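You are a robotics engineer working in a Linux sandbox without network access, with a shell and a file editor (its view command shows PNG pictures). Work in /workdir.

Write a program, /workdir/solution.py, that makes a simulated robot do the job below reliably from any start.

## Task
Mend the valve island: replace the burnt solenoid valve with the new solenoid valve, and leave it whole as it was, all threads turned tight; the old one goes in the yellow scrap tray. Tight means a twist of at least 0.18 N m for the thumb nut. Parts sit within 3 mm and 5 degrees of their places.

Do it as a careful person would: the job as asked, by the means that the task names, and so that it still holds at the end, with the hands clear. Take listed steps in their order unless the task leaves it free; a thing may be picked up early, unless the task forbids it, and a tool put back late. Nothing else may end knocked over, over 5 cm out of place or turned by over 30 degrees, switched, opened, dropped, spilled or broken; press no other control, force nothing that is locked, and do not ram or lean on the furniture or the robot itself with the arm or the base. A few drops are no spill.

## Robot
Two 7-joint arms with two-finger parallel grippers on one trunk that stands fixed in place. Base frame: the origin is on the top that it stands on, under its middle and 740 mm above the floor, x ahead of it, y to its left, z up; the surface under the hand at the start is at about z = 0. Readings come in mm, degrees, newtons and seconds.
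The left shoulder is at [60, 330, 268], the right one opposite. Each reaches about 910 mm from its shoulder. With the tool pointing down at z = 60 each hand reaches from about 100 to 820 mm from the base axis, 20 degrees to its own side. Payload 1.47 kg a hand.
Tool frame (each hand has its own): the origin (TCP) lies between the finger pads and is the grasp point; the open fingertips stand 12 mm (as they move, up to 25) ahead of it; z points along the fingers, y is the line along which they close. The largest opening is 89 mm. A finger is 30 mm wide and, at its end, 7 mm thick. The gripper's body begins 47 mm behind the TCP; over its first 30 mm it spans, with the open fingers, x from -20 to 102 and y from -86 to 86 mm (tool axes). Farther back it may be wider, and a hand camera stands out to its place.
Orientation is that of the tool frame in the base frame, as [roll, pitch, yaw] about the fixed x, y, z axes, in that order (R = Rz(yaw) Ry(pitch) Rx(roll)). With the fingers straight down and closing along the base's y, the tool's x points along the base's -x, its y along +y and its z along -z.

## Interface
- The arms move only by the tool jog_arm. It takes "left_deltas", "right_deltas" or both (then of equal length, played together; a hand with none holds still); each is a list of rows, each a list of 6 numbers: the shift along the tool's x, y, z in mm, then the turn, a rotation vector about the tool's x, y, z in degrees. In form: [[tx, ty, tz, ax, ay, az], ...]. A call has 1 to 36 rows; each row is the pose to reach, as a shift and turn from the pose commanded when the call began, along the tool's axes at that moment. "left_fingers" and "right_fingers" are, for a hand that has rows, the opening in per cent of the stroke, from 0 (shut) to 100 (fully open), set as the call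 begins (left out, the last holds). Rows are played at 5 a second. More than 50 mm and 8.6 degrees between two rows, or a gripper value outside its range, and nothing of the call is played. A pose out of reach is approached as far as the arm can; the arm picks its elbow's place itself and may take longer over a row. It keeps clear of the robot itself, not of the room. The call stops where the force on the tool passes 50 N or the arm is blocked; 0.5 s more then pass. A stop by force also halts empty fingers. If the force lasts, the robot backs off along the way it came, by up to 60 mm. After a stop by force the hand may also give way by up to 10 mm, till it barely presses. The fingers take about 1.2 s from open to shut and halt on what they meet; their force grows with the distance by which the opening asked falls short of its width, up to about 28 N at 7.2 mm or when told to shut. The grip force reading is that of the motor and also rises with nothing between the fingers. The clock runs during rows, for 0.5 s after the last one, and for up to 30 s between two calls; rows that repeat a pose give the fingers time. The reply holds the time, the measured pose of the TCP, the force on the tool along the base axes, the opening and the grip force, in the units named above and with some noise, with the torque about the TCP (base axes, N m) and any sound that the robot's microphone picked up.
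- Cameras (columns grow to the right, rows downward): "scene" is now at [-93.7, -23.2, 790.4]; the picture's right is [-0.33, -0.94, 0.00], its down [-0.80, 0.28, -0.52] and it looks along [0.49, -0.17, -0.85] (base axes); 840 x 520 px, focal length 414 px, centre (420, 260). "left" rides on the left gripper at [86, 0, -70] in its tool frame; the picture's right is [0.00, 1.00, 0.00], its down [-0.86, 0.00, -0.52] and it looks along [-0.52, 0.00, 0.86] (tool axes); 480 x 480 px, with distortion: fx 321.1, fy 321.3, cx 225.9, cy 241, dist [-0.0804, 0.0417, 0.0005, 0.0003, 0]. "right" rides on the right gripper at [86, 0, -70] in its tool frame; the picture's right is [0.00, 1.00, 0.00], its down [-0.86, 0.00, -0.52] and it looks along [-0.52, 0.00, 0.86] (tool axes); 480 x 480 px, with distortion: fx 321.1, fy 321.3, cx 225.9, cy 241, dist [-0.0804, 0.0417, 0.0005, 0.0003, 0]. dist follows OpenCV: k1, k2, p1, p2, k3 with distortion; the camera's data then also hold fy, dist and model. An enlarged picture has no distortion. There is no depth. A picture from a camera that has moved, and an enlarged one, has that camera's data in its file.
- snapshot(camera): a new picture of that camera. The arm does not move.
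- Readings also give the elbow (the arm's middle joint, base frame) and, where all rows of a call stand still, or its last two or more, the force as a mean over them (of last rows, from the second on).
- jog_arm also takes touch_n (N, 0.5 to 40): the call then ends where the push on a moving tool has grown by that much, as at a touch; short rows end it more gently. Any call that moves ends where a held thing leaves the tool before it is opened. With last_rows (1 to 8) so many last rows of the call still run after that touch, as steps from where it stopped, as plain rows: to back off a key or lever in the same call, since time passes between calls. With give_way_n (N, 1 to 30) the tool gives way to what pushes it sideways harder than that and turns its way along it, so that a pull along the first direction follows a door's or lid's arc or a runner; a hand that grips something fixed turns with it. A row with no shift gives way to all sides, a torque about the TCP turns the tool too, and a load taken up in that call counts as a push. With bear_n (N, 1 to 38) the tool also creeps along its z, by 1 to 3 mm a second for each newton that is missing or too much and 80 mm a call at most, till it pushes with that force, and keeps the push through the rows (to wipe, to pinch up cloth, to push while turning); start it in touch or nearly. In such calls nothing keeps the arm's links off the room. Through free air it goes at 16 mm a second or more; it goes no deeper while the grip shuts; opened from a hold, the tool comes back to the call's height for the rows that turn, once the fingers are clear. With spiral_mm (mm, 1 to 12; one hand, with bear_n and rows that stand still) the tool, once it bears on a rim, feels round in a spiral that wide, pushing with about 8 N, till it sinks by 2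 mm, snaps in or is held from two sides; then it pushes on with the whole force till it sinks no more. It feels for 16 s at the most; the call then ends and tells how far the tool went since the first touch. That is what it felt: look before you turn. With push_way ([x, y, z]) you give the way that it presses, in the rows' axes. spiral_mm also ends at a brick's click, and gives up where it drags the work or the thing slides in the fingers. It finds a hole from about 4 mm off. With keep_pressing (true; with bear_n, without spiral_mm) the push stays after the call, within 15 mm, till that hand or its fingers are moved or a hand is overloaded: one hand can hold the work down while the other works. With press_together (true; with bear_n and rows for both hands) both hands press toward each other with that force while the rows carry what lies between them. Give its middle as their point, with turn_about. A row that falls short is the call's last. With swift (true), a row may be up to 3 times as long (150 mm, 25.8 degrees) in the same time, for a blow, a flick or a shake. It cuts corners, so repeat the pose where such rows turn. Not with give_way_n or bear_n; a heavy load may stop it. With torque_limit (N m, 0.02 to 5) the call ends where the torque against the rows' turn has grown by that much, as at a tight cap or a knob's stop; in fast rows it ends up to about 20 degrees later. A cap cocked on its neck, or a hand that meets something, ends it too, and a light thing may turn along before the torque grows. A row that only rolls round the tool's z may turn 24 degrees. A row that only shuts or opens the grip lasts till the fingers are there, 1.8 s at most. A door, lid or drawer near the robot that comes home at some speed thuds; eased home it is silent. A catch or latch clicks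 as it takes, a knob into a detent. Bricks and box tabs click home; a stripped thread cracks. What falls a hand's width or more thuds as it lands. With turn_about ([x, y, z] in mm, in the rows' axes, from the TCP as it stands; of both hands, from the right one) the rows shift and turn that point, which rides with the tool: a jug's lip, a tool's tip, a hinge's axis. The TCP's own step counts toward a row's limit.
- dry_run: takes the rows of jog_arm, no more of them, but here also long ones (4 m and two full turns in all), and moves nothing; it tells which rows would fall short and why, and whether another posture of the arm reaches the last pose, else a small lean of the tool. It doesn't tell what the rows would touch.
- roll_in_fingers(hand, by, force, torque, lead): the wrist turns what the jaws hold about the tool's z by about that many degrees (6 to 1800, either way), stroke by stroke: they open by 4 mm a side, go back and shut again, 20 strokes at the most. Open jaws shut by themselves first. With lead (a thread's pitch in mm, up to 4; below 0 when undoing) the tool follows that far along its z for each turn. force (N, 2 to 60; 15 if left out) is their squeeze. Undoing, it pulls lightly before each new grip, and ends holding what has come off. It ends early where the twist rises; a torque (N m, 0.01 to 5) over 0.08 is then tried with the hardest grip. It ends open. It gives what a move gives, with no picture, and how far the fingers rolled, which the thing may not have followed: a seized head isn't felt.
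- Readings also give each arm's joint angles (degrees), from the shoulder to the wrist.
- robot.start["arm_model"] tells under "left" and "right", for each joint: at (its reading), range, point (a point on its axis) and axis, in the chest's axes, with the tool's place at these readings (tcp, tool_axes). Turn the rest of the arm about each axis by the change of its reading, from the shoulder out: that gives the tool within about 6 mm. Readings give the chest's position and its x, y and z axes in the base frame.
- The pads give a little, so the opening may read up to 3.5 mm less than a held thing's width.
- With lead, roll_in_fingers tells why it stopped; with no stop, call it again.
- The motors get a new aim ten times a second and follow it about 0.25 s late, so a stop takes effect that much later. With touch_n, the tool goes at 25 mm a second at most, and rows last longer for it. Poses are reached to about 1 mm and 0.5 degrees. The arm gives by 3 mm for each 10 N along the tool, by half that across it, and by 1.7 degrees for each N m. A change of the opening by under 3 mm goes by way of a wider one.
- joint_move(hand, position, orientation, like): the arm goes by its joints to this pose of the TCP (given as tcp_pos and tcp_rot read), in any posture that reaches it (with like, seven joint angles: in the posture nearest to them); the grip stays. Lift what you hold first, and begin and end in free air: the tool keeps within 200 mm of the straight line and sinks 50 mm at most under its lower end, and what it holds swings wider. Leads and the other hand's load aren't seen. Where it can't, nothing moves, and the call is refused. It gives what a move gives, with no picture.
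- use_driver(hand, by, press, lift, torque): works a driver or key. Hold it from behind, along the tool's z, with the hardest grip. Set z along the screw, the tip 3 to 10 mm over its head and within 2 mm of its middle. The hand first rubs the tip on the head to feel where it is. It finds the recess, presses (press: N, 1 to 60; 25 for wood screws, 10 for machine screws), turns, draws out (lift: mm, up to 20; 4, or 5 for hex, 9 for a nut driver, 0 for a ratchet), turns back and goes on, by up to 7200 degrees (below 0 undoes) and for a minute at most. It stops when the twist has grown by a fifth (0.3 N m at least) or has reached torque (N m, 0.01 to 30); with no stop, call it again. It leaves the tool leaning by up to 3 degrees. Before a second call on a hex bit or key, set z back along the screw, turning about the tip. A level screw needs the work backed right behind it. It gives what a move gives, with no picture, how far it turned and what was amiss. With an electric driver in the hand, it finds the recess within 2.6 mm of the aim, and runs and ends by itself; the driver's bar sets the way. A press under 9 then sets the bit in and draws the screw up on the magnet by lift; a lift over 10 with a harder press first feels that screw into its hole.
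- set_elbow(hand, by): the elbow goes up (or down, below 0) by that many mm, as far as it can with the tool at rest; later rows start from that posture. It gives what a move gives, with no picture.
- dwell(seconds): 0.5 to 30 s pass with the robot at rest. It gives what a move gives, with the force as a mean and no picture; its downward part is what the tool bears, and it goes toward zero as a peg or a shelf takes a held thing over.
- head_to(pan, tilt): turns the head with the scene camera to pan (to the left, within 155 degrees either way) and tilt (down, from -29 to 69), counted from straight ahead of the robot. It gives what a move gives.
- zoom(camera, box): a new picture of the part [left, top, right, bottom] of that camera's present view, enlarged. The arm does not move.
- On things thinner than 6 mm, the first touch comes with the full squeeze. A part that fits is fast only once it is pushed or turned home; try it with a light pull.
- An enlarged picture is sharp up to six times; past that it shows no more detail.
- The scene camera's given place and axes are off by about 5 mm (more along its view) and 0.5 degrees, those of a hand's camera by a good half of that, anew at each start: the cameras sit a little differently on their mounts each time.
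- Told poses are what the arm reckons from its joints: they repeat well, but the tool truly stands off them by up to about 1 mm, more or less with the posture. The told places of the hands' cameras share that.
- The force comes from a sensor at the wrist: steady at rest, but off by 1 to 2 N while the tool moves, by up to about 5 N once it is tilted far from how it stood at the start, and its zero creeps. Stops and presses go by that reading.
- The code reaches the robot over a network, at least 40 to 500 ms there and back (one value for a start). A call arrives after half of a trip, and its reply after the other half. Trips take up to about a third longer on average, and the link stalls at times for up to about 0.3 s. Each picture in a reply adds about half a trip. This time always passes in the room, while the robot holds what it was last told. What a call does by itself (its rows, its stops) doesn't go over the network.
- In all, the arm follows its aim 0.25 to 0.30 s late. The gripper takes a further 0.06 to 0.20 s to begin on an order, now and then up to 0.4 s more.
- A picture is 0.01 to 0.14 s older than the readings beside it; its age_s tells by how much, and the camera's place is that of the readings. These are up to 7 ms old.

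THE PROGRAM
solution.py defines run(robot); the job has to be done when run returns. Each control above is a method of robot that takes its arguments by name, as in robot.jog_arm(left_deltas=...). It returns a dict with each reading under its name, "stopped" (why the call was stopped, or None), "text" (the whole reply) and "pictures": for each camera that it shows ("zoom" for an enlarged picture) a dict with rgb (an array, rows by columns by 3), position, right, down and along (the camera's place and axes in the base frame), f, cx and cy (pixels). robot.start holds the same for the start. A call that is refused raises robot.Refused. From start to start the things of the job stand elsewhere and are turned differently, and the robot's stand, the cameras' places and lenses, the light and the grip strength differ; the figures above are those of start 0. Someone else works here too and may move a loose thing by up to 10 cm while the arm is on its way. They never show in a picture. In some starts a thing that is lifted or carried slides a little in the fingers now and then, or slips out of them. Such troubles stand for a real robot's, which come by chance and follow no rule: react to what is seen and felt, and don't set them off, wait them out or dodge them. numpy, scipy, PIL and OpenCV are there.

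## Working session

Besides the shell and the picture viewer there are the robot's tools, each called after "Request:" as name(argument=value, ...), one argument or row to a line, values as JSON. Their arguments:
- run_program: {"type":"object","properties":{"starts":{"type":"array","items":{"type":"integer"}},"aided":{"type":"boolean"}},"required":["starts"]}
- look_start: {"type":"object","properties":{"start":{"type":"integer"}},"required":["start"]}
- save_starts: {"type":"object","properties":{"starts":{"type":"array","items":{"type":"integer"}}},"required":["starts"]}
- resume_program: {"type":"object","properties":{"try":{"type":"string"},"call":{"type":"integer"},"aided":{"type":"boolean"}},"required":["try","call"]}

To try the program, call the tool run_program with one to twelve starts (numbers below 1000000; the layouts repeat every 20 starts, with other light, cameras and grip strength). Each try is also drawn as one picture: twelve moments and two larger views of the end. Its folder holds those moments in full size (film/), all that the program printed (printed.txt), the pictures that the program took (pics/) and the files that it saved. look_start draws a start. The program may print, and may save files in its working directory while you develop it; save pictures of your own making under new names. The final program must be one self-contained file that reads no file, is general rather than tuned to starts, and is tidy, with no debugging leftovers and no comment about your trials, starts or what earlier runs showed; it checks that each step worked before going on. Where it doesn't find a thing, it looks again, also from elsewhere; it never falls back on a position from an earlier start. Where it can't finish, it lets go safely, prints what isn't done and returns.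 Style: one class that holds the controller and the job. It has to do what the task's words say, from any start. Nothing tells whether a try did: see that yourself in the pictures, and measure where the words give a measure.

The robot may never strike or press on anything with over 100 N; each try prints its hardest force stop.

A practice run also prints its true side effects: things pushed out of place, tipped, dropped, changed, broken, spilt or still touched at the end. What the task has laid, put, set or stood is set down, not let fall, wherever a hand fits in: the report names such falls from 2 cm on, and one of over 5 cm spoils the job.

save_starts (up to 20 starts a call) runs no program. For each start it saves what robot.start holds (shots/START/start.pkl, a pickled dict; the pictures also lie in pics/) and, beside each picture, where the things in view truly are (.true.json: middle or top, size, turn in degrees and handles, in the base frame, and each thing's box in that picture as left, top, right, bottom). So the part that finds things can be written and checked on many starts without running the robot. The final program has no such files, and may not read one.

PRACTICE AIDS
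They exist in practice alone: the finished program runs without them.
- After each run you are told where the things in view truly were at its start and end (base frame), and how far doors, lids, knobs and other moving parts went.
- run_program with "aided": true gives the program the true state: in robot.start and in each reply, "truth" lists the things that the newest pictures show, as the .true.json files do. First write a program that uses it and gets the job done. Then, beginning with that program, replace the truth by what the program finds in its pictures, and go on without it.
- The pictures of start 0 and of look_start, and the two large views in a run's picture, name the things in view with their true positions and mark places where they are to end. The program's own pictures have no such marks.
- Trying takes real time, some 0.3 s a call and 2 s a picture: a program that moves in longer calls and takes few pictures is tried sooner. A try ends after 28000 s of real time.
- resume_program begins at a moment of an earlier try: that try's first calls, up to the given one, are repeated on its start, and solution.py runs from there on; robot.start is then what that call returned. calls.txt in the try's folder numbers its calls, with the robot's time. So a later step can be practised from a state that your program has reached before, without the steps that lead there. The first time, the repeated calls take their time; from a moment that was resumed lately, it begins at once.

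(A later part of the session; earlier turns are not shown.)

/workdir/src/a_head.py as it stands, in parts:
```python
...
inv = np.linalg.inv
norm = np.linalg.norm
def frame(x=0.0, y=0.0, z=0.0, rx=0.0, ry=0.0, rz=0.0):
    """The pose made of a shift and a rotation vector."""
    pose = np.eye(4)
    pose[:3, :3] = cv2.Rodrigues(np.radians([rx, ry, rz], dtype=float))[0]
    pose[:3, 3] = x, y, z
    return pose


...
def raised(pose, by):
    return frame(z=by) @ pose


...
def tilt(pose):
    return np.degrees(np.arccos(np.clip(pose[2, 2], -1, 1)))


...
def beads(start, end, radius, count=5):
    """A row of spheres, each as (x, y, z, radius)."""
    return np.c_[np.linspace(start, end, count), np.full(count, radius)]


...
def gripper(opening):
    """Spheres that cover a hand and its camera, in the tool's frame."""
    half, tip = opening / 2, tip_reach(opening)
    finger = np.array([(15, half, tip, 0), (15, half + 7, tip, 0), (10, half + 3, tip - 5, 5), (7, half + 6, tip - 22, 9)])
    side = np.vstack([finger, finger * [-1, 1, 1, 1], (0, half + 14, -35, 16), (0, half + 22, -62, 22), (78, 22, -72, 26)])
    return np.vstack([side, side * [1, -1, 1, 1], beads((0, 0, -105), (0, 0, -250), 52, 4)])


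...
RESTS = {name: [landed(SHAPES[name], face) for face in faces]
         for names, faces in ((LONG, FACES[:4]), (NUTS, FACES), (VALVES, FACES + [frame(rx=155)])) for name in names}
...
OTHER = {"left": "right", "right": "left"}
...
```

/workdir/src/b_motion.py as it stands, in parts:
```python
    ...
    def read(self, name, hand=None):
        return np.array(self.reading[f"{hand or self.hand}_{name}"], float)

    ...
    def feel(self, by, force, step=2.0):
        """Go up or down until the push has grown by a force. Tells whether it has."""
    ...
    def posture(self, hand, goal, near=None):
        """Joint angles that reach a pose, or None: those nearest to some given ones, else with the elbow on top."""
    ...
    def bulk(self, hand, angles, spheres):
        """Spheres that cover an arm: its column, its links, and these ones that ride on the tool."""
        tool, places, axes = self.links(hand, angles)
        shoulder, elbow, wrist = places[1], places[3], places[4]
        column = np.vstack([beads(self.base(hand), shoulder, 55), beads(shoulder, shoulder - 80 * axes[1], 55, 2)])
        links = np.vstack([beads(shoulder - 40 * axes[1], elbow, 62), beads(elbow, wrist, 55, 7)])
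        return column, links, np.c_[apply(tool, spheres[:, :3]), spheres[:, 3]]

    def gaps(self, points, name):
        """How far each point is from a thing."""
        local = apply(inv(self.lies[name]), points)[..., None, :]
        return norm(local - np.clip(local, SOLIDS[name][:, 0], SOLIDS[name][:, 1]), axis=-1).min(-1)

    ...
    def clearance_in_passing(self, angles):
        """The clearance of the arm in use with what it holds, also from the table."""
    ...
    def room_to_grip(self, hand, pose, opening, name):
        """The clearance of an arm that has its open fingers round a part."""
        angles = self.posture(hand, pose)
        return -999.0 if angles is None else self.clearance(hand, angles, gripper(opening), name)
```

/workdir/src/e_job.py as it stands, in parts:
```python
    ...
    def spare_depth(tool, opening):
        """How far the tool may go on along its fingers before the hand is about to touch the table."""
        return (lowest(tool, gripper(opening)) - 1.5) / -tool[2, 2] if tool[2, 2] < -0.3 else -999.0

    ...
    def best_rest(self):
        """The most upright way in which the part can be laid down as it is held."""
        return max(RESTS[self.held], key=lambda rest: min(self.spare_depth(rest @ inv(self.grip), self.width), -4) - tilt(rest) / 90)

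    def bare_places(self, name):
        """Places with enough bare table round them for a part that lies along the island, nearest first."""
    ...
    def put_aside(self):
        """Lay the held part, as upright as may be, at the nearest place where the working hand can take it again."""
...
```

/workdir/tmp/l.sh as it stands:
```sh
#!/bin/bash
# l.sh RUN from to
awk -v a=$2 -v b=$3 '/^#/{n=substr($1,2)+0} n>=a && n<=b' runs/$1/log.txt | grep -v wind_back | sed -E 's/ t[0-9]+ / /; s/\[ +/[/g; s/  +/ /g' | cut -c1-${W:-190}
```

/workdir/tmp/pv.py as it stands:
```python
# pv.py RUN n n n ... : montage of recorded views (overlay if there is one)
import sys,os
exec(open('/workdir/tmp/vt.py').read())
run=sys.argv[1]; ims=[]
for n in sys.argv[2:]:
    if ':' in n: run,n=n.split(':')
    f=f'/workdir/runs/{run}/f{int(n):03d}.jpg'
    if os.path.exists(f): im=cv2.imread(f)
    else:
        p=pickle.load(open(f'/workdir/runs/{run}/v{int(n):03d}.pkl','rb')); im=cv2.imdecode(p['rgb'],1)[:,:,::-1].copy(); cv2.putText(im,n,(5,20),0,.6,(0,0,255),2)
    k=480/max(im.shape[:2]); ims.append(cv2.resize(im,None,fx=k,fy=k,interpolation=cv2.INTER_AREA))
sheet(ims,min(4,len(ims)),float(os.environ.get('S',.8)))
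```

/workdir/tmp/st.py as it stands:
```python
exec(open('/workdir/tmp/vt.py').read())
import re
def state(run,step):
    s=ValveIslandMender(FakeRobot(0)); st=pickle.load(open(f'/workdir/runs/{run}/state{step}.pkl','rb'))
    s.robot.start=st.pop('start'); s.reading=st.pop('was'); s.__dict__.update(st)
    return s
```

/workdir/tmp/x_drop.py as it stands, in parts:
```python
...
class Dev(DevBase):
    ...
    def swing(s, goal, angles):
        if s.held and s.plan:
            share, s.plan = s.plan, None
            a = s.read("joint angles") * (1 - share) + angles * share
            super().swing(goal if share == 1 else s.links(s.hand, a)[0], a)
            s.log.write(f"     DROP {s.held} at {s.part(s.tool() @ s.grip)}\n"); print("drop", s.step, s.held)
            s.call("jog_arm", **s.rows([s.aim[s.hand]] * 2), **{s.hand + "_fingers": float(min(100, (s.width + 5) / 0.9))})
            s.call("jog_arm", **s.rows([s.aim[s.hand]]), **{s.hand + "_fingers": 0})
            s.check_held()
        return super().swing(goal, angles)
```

```bash
cd /workdir; cat > tmp/last.sh <<'E'
#!/bin/bash
# digest since the last drop
for R in "$@"; do echo "== $R"; awk '/DROP/{buf=""} {buf=buf"\n"$0} END{print buf}' runs/$R/log.txt | grep -E "DROP|FOUND|grasp |FAILED|SLID|REFUSED|out of reach|ident3|flat|close_on/(feel|fingers)|set_down/feel.*STOP" | sed -E 's/\[ +/[/g; s/  +/ /g; s/ d\[[^]]*\] at \[[^]]*\] x\[[^]]*\] z\[[^]]*\]//; s/ x\[[^]]*\]//; s/ t[0-9]+ / /; s/ F\[[^]]*\] Tz[^ ]*//; s/[a-z_]*\/([a-z_]*\/[a-z_]*) /\1 /' | cut -c1-${W:-150} | head -${N:-24}; done
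E
chmod +x tmp/last.sh; tmp/last.sh 027_start4 027_start6 027_start10
```

```text
== 027_start4
 DROP nut at A at [-111.6 0.6 96.5] z[-0. -0. 1.]
 ident3 nut at A 0.44 err[0.1 1.9 6. ] truetilt0
 ident3 nut at A 0.52 err[-0.1 0.8 3.7] truetilt0
 FOUND nut at A [-112.5 1.5 89.1] z[-0. -0.15 -0.99]
 grasp nut at A right hold[0. 14.3 -3.3] z[-0. -0.5 0.87] y[-1. -0. -0.] w25 gap20 fit False
 flat nut at A 0.53 err[0.2 1.6 3.7] truetilt0
#312 close_on/feel r {'touch_n': 6} [-117.2 -11. 94. ] h-108.8 t22.1 op44.9 
#313 close_on/fingers r {'fingers': 0} [-117.2 -11. 94.1] h-108.8 t22.0 op25.9 
#317 rearrange/put_aside/reach/swing joint_move REFUSED it found no way there; nothing moved
#325 recover/put_aside/reach/swing joint_move REFUSED it found no way there; nothing moved
#327 recover/put_aside/reach/swing joint_move REFUSED it found no way there; nothing moved
#335 recover/set_down/feel r {'touch_n': 3} [291.5 -278.5 35.8] h-89.9 t14.3 op25.9 held[4. 1. -4.] tilt40 STOP13 force 
 ident3 nut at A 0.87 err[0.2 -0.1 -1. ] truetilt44
 FOUND nut at A [291.9 -283.2 3.5] z[0.16 0.67 0.72]
 grasp nut at A right hold[0. 0. 28.] z[0. -0. -1.] y[0. -1. 0.] w25 gap22 fit True
 flat nut at A 0.80 err[-0.1 -3.8 -1. ] truetilt44
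#351 close_on/feel r {'touch_n': 6} [293.4 -266.7 35.1] h49.9 t43.5 op46.8 STOP12 force 
 ident3 nut at A 0.86 err[0.5 -0. -1.8] truetilt44
 FOUND nut at A [292.2 -283.1 2.7] z[0.15 0.66 0.74]
 grasp nut at A right hold[0. 0. 28.] z[0. -0. -1.] y[0. -1. 0.] w25 gap22 fit True
 flat nut at A 0.81 err[1.3 -3.4 -1.8] truetilt44
#365 close_on/feel r {'touch_n': 6} [305.2 -256.9 40.3] h153.7 t42.3 op46.8 STOP10 force 
 ident3 nut at A 0.86 err[0.4 -0.2 -1.3] truetilt44
 FOUND nut at A [292.2 -283.3 3.2] z[0.14 0.67 0.73]
== 027_start6
 DROP nut at A at [-129.4 -11.9 92.2] z[-0. 0. 1.]
 ident3 nut at A 0.74 err[-0.6 0.1 0.6] truetilt90
 FOUND nut at A [-266.5 -88.2 12.6] z[-0.46 0.89 0. ]
 grasp nut at A right hold[-18.2 0. 26.9] z[0.87 -0. -0.5 ] y[-0. -1. 0.] w25 gap22 fit False
 flat nut at A 0.76 err[-0.9 0.6 0.6] truetilt90
#90 close_on/feel r {'touch_n': 6} [-279. -64.2 30.7] h119.2 t30.1 op47.2 
#91 close_on/fingers r {'fingers': 0} [-279.1 -64.1 30.8] h119.2 t30.1 op24.0 
#96 rearrange/put_aside/reach/move r [-273.9 155.2 269.1] h45.2 t59.9 op24.0 held[-2. -0. 1.] tilt0 right hand out of reach, approached as far as the 
FAILED RuntimeError('the arm cannot reach its goal') go:1452 <lambda>:1332 carry:1491 carry:1168 rearrange:1136 put_aside:1095 set_down:1059 reach:292
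#99 let_go/put_aside/reach/move r [-283.7 145. 279.9] h45.3 t59.9 op24.0 held[-1. 0. 1.] tilt0 right hand out of reach, approached as far as the arm c
#100 let_go/feel r {'touch_n': 4} [-283.6 145. 280.2] h45.3 t59.9 op24.0 right hand out of reach, approached as far as the arm can: row 1 (row 1: the 
== 027_start10
 DROP nut at A at [-130. 4.1 95.2] z[-0. -0. 1.]
 ident3 nut at A 0.78 err[0.6 0.9 -0.5] truetilt180
 FOUND nut at A [-198.7 156.7 15. ] z[0. 0. -1.]
 grasp nut at A right hold[-0. -15.7 -14.4] z[0. 0.26 0.97] y[1. 0. -0.] w25 gap15 fit False
 flat nut at A 0.81 err[0.4 1.2 -0.5] truetilt180
#362 close_on/feel r {'touch_n': 6} [-213.4 150.8 29.1] h-156.0 t15.0 op40.5 
#363 close_on/fingers r {'fingers': 0} [-213.6 150.9 29.3] h-156.0 t15.0 op26.0 
FAILED RuntimeError('there is no room for the nut at A') go:1452 <lambda>:1339 carry:1491 carry:1168 rearrange:1136 put_aside:1098
```

```bash
cd /workdir && N=14 tmp/last.sh 027_start7 027_start8 027_start11; W=260 tmp/l.sh 027_start6 93 96; awk '/DROP/{buf=""} {buf=buf"\n"$0} END{print buf}' runs/027_start4/log.txt | grep -E "grasp |FAILED|SLID|FOUND" | tail -8 | cut -c1-150
```

```text
== 027_start7
 DROP bar at [-39. -41.3 78.3] z[-0. 0. 1.]
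 ident3 bar 0.96 err[0.2 0.3 0. ] truetilt0
 FOUND bar [-38.6 -41.8 0. ] z[0. 0. 1.]
FAILED RuntimeError('no hand can get at the bar') go:1452 <lambda>:1338 carry:1491 carry:1167 pick:1009 approach:1437 approach:980
== 027_start8
 DROP burnt valve at [303.6 19.3 104.1] z[0. -0. 1.]
 ident3 burnt valve 0.46 err[0.3 -0.8 -4. ] truetilt90
 FOUND burnt valve [263.3 22.1 10. ] z[0.44 -0.9 0. ]
 grasp burnt valve right hold[-19. 9. 24.5] z[1. -0. 0.] y[-0. -0. 1.] w49 gap14 fit False
 flat burnt valve 0.40 err[-1. -1.6 -4. ] truetilt90
 ident3 burnt valve 0.46 err[0.5 -0.9 -4. ] truetilt90
 FOUND burnt valve [263.5 21.9 10. ] z[0.44 -0.9 0. ]
 grasp burnt valve right hold[-19. 9. 24.5] z[1. -0. 0.] y[-0. -0. 1.] w49 gap14 fit False
 flat burnt valve 0.40 err[-1.1 -1.6 -4. ] truetilt90
 ident3 burnt valve 0.43 err[0.7 -0.5 -4. ] truetilt90
 ident3 burnt valve 0.46 err[-0. -0.7 -1.2] truetilt90
 FOUND burnt valve [262.9 22.1 13.8] z[0.44 -0.89 -0.04]
 grasp burnt valve right hold[-19. 9. 24.5] z[1. -0. 0.] y[-0. -0. 1.] w49 gap16 fit False
 flat burnt valve 0.44 err[-0.3 -1.4 -1.2] truetilt90
== 027_start11
 DROP nut at A at [-149.4 7.4 92.4] z[0. 0. 1.]
 ident3 nut at A 0.64 err[0.4 -0.7 -4.4] truetilt90
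 FOUND nut at A [-146.3 14.4 12.6] z[0.57 0.82 0. ]
 grasp nut at A right hold[17. -13.9 7.5] z[-0.97 0.26 0. ] y[0. 0. 1.] w15 gap7 fit False
 flat nut at A 0.41 err[3.4 -1.5 -4.4] truetilt90
 ident3 nut at A 0.63 err[0.3 -0.7 -1.9] truetilt90
 FOUND nut at A [-146.7 14.6 15.2] z[0.6 0.8 -0.01]
 grasp nut at A right hold[-17. 13.9 7.5] z[0.97 -0.26 0. ] y[-0. -0. 1.] w15 gap7 fit False
 flat nut at A 0.46 err[1.2 -1. -1.9] truetilt90
#228 close_on/feel r {'touch_n': 6} [-152.6 30.1 54. ] h141.7 t17.4 op22.4 STOP9 force 
 ident3 nut at A 0.61 err[0.4 -0.7 -4.4] truetilt90
 FOUND nut at A [-146.8 14.8 12.6] z[0.64 0.77 0. ]
 grasp nut at A right hold[-17. 13.9 7.5] z[0.97 -0.26 0. ] y[-0. -0. 1.] w15 gap6 fit False
 flat nut at A 0.53 err[3.2 -2.5 -4.4] truetilt90
#93 pick/move r [-279.3 -64. 56. ] h119.2 t30.1 F[0.1 0.1 -0.3] Tz-0.02 op24.0 held[-1. 0. 1.] tilt90 
 cpu 10.1
#94 rearrange/put_aside/set_down/reach/move r [-279.4 -64.3 340.9] h119.2 t30.1 F[-0.1 -0.1 -0.6] Tz-0.01 op24.0 held[-1. 0. 1.] tilt90 
#95 rearrange/put_aside/set_down/reach/swing r [-273.4 155.1 339.5] h45.2 t59.8 F[0.5 -0.1 -0.4] Tz0.04 op24.0 held[-1. -1. 1.] tilt0 
#96 rearrange/put_aside/set_down/reach/move r [-273.9 155.2 269.1] h45.2 t59.9 F[-0.1 0.1 -0.3] Tz-0.01 op24.0 held[-2. -0. 1.] tilt0 right hand out of reach, approached as far as the arm can: row 2 (row 2: the arm would meet the other arm; short by 7.0 mm and
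FAILED RuntimeError('the arm cannot reach its goal') go:1452 <lambda>:1332 carry:1491 carry:1168 rearrange:1136 put_aside:1095 set_down:1059 reach:292 move:250 play:237
     grasp nut at A right hold[ 0.  0. 28.] z[ 0. -0. -1.] y[ 1. -0.  0.] w25 gap22 fit True
     FOUND nut at A [ 293.7 -276.7    0. ] x[-0.86  0.51  0.  ] z[0. 0. 1.]
     grasp nut at A right hold[ 0.  0. 28.] z[ 0. -0. -1.] y[ 1. -0.  0.] w25 gap22 fit True
     FOUND nut at A [-317.5  178.9   12.6] x[-0. -0. -1.] z[-0.89 -0.47  0.  ]
     grasp nut at A right hold[-14.9   0.    0.5] z[ 1. -0. -0.] y[-0. -1.  0.] w25 gap22 fit False
     FOUND nut at A [-320.5  178.9   12.6] x[-0. -0. -1.] z[-0.7  -0.71  0.  ]
     grasp nut at A right hold[-18.2   0.   26.9] z[ 0.87 -0.   -0.5 ] y[-0. -1.  0.] w25 gap22 fit False
FAILED RuntimeError('there is no room for the nut at A') go:1452 <lambda>:1339 carry:1491 carry:1168 rearrange:1136 put_aside:1098
```

```bash
cd /workdir && for s in 4 7 8 11; do echo "== $s"; awk '/DROP/{buf=""} {buf=buf"\n"$0} END{print buf}' runs/027_start$s/log.txt | grep -E "^#.*look" | grep -E "examine|pick/look" | awk '{printf "%s(%s) ", $1, ($2 ~ /examine/ ? "ex" : "pk")}' | cut -c1-200; echo; done
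```

```text
== 4
#285(ex) #287(ex) #289(ex) #304(ex) #306(ex) #308(ex) #310(pk) #343(ex) #345(ex) #347(ex) #349(pk) #357(ex) #359(ex) #361(ex) #363(pk) #371(ex) #373(ex) #375(ex) #377(pk) #385(ex) #387(ex) #389(ex) #3

== 7
#285(ex) #287(ex) #289(ex) 

== 8
#163(ex) #165(ex) #167(ex) #169(pk) #174(ex) #176(ex) #178(ex) #180(pk) #185(ex) #187(ex) #189(ex) #194(ex) #196(ex) #198(ex) #200(pk) #205(ex) #207(ex) #209(ex) #211(pk) #216(ex) #218(ex) #220(ex) #2

== 11
#209(ex) #211(ex) #213(ex) #215(pk) #220(ex) #222(ex) #224(ex) #226(pk) #234(ex) #236(ex) #238(ex) #240(pk) #248(ex) #250(ex) #252(ex) #254(pk) #262(ex) #264(ex) #266(ex) #268(pk) #276(ex) #278(ex) #2
```

```bash
cd /workdir && python3 tmp/pv.py 027_start4 308 310 347 027_start7:289 027_start8:167 169 027_start11:213 226
```

```text
(no output)
```

View /workdir/tmp/a.png

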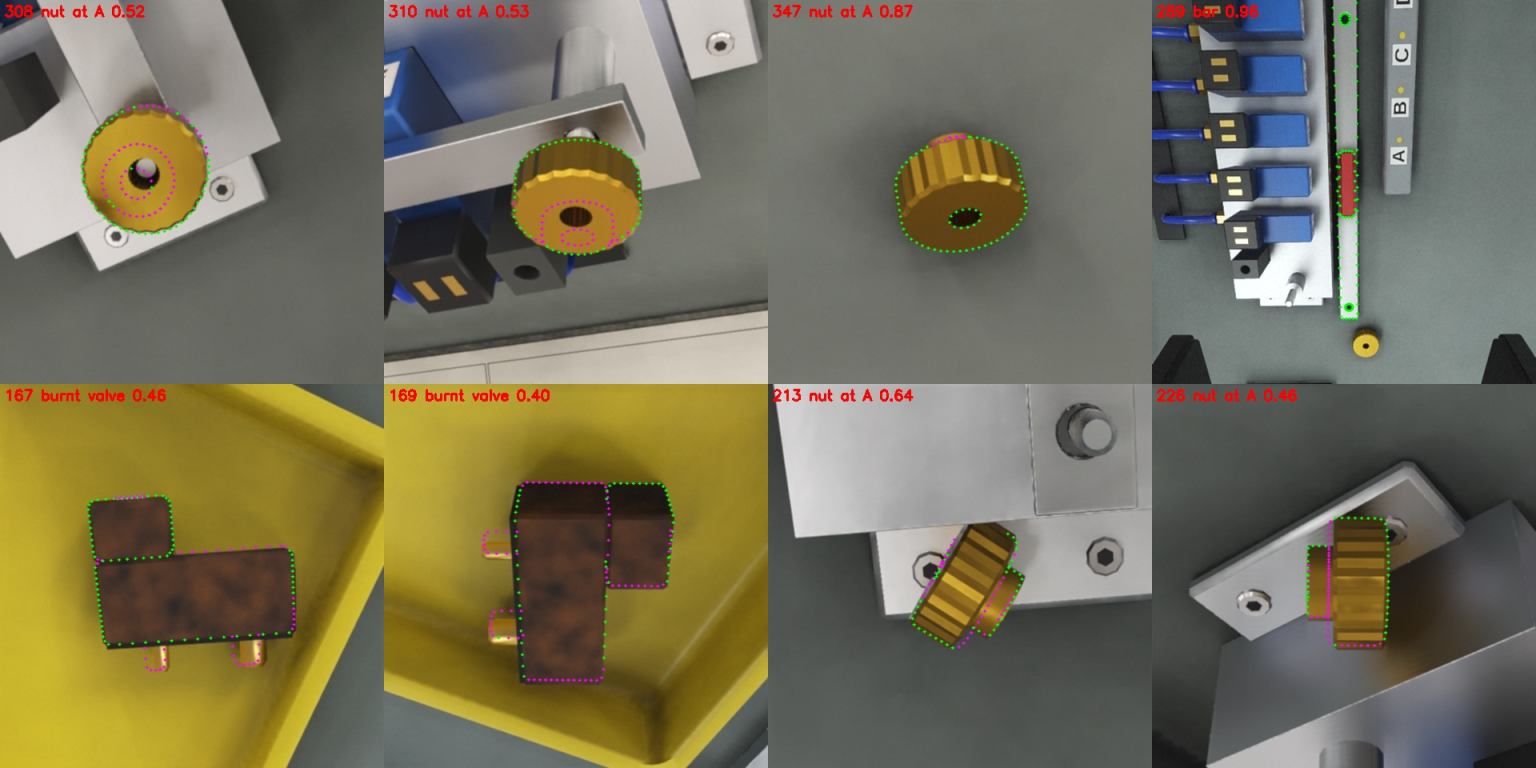

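```bash
cd /workdir && cat > tmp/t23.py <<'E'
exec(open('/workdir/tmp/st.py').read())
for run in ('027_start10','027_start4'):
    s=state(run,99); name=s.held; rest=s.best_rest()
    print(run,name,'rest tilt',tilt(rest),'tool lean',180-tilt(rest@inv(s.grip)),[ (round(tilt(r)),round(180-tilt(r@inv(s.grip))),round(s.spare_depth(r@inv(s.grip),s.width),1)) for r in RESTS[name]])
    holds=sorted(s.holds(name,rest),key=lambda h:h[0])[:6]
    for c,h,w,u in holds: print('  ',round(c,1),round(180-tilt(rest@h)),h[:3,0].round(1),w)
    P=s.bare_places(name); print(len(P))
    n1=n2=0; t=time.time()
    for place in P[::12]:
        for yaw in range(0,360,45):
            pose=frame(*place,rz=yaw)@rest
            a=s.room_to_grip(s.hand,pose@inv(s.grip),s.width+14,name)
            if a>18:
                n1+=1; n2+=any(s.room_to_grip(s.worker,pose@h,w+14,name)>18 for _,h,w,_ in holds[:2])
    print(n1,n2,time.time()-t)
E
python3 tmp/t23.py
```

```text
027_start10 nut at A rest tilt 180.0 tool lean 14.999967841735469 [(0, 165, -999.0), (90, 105, -999.0), (90, 75, -999.0), (180, 15, np.float64(-0.1)), (90, 90, -999.0), (90, 90, -999.0)]
   39.1 60 [ 0.  -0.5 -0.9] 25.200000000000003
   39.1 60 [-0.   0.5 -0.9] 25.200000000000006
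   39.1 60 [ 0.5 -0.  -0.9] 25.199999999999996
   39.1 60 [-0.5 -0.  -0.9] 25.199999999999992
   50.6 0 [ 0. -1.  0.] 25.2
   50.6 0 [-1. -0.  0.] 25.199999999999996
2038
752 151 22.552024126052856
027_start4 nut at A rest tilt 0.0 tool lean 59.99998477265538 [(0, 60, np.float64(0.7)), (90, 90, -999.0), (90, 90, -999.0), (180, 120, -999.0), (90, 30, np.float64(0.4)), (90, 150, -999.0)]
   0.0 0 [1. 0. 0.] 25
   0.0 0 [0. 1. 0.] 25
   0.0 0 [-1.  0.  0.] 25
   0.0 0 [-0. -1.  0.] 25
   3.2 0 [1. 0. 0.] 25.199999999999996
   3.2 0 [1. 0. 0.] 25.199999999999996
2768
171 127 15.030508756637573
```

```bash
cd /workdir && cat > tmp/t23.py <<'E'
exec(open('/workdir/tmp/st.py').read())
for run in ('027_start10','027_start4'):
    s=state(run,99); name=s.held
    def sd(pose,lee):
        goal=raised(pose,40)@inv(s.grip); print('try',(inv(s.island)@pose)[:3,3].round(),'lean',round(180-tilt(goal)))
        for height in (0,95,160,260,340,450):
            first,last=(raised(p,max(0.0,height-p[2,3])) for p in (s.aim[s.hand],goal))
            ends=s.posture(s.hand,first,s.read('joint angles')),s.posture(s.hand,last)
            if ends[0] is None or ends[1] is None: print('  ',height,[e is None for e in ends]); continue
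            print('  ',height,[round(s.clearance_in_passing(a)) for a in np.linspace(*ends,8)], ends[1].round())
        raise StopIteration
    s.set_down=sd; print(run, s.read('joint angles'))
    try: s.put_aside()
    except StopIteration: pass
    a=s.read('joint angles'); c,l,r=s.bulk(s.hand,a,gripper(25)); arm=np.vstack([l,r]); print({n:round((s.gaps(arm[:,:3],n)-arm[:,3]).min()) for n in s.lies})
    o=OTHER[s.hand]; rb=np.vstack(s.bulk(o,s.read('joint angles',o),gripper(89))); d=norm(arm[:,None,:3]-rb[:,:3],axis=2)-arm[:,3:]-rb[:,3]; print('other',d.min(),np.unravel_index(d.argmin(),d.shape),d.shape)
    rb=np.vstack([beads((0,0,20),(0,0,110),52,3),beads((0,0,120),s.mount['scene'][:3,3],22,20)]); d=norm(arm[:,None,:3]-rb[:,:3],axis=2)-arm[:,3:]-rb[:,3]; print('head',d.min())
E
python3 tmp/t23.py; grep -E "REFUSED" runs/027_start4/log.txt | cut -c1-120
```

```text
027_start10 [ 73.9  23.5   1.4 117.  -22.6  43.7 -66.6]
try [319. 232.  15.] lean 15
   0 [0, -21, -45, -49, -49, -43, -5, 40] [ 9. 38.  0. 92. 20. 50. 87.]
   95 [5, -22, -28, -41, -42, -30, -5, 66] [ 9. 35.  0. 91. 19. 52. 88.]
   160 [28, -1, -19, -11, -19, -19, 0, 75] [ 9. 31.  0. 88. 17. 60. 90.]
   260 [58, 9, 21, 15, 4, 11, 31, 100] [ 8. 27.  0. 76. 15. 74. 94.]
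   340 [31, -50, -2, 40, 44, 50, 67, 128] [ 8. 30.  0. 60. 15. 88. 98.]
   450 [False, True]
{'manifold': 100, 'valve A': 140, 'valve B': 169, 'valve C': 198, 'valve E': 258, 'leaflet': 10, 'tray': 322, 'bridge': 239, 'nut at E': 345, 'burnt valve': 373, 'new valve': 227, 'bar': 124}
other 71.73125123342768 (np.int64(37), np.int64(7)) (38, 45)
head 107.03493851595911
027_start4 [ 79.8  25.5   1.9 116.6 -46.9  44.  -61.8]
try [259. 231.   0.] lean 60
   0 [21, -14, -38, -49, -51, -48, -14, 40] [  -8.   54.    0.   77.   62.   76. -129.]
   95 [28, -9, -21, -44, -52, -45, -5, 68] [  -8.   51.    0.   78.   62.   77. -127.]
   160 [35, 15, -7, -16, -25, -20, -5, 86] [  -8.   45.    0.   78.   61.   80. -122.]
   260 [43, 50, 34, 9, -3, -3, 2, 99] [  -9.   38.    0.   74.   59.   86. -113.]
   340 [41, -22, 7, 42, 28, 22, 33, 122] [  -9.   36.    0.   66.   59.   92. -105.]
   450 [-13, -50, -21, 82, 77, 89, 116, 187] [-10.  42.   0.  40.  61. 103. -88.]
{'manifold': 201, 'valve A': 255, 'valve B': 281, 'valve C': 284, 'valve E': 300, 'leaflet': 51, 'tray': 380, 'bridge': 248, 'nut at E': 376, 'burnt valve': 437, 'new valve': 291, 'bar': 221}
other 20.045660885332055 (np.int64(37), np.int64(6)) (38, 45)
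head 69.10311899951449
#317 rearrange/put_aside/set_down/reach/swing joint_move REFUSED it found no way there; nothing moved
#325 recover/put_aside/set_down/reach/swing joint_move REFUSED it found no way there; nothing moved
#327 recover/put_aside/set_down/reach/swing joint_move REFUSED it found no way there; nothing moved
```

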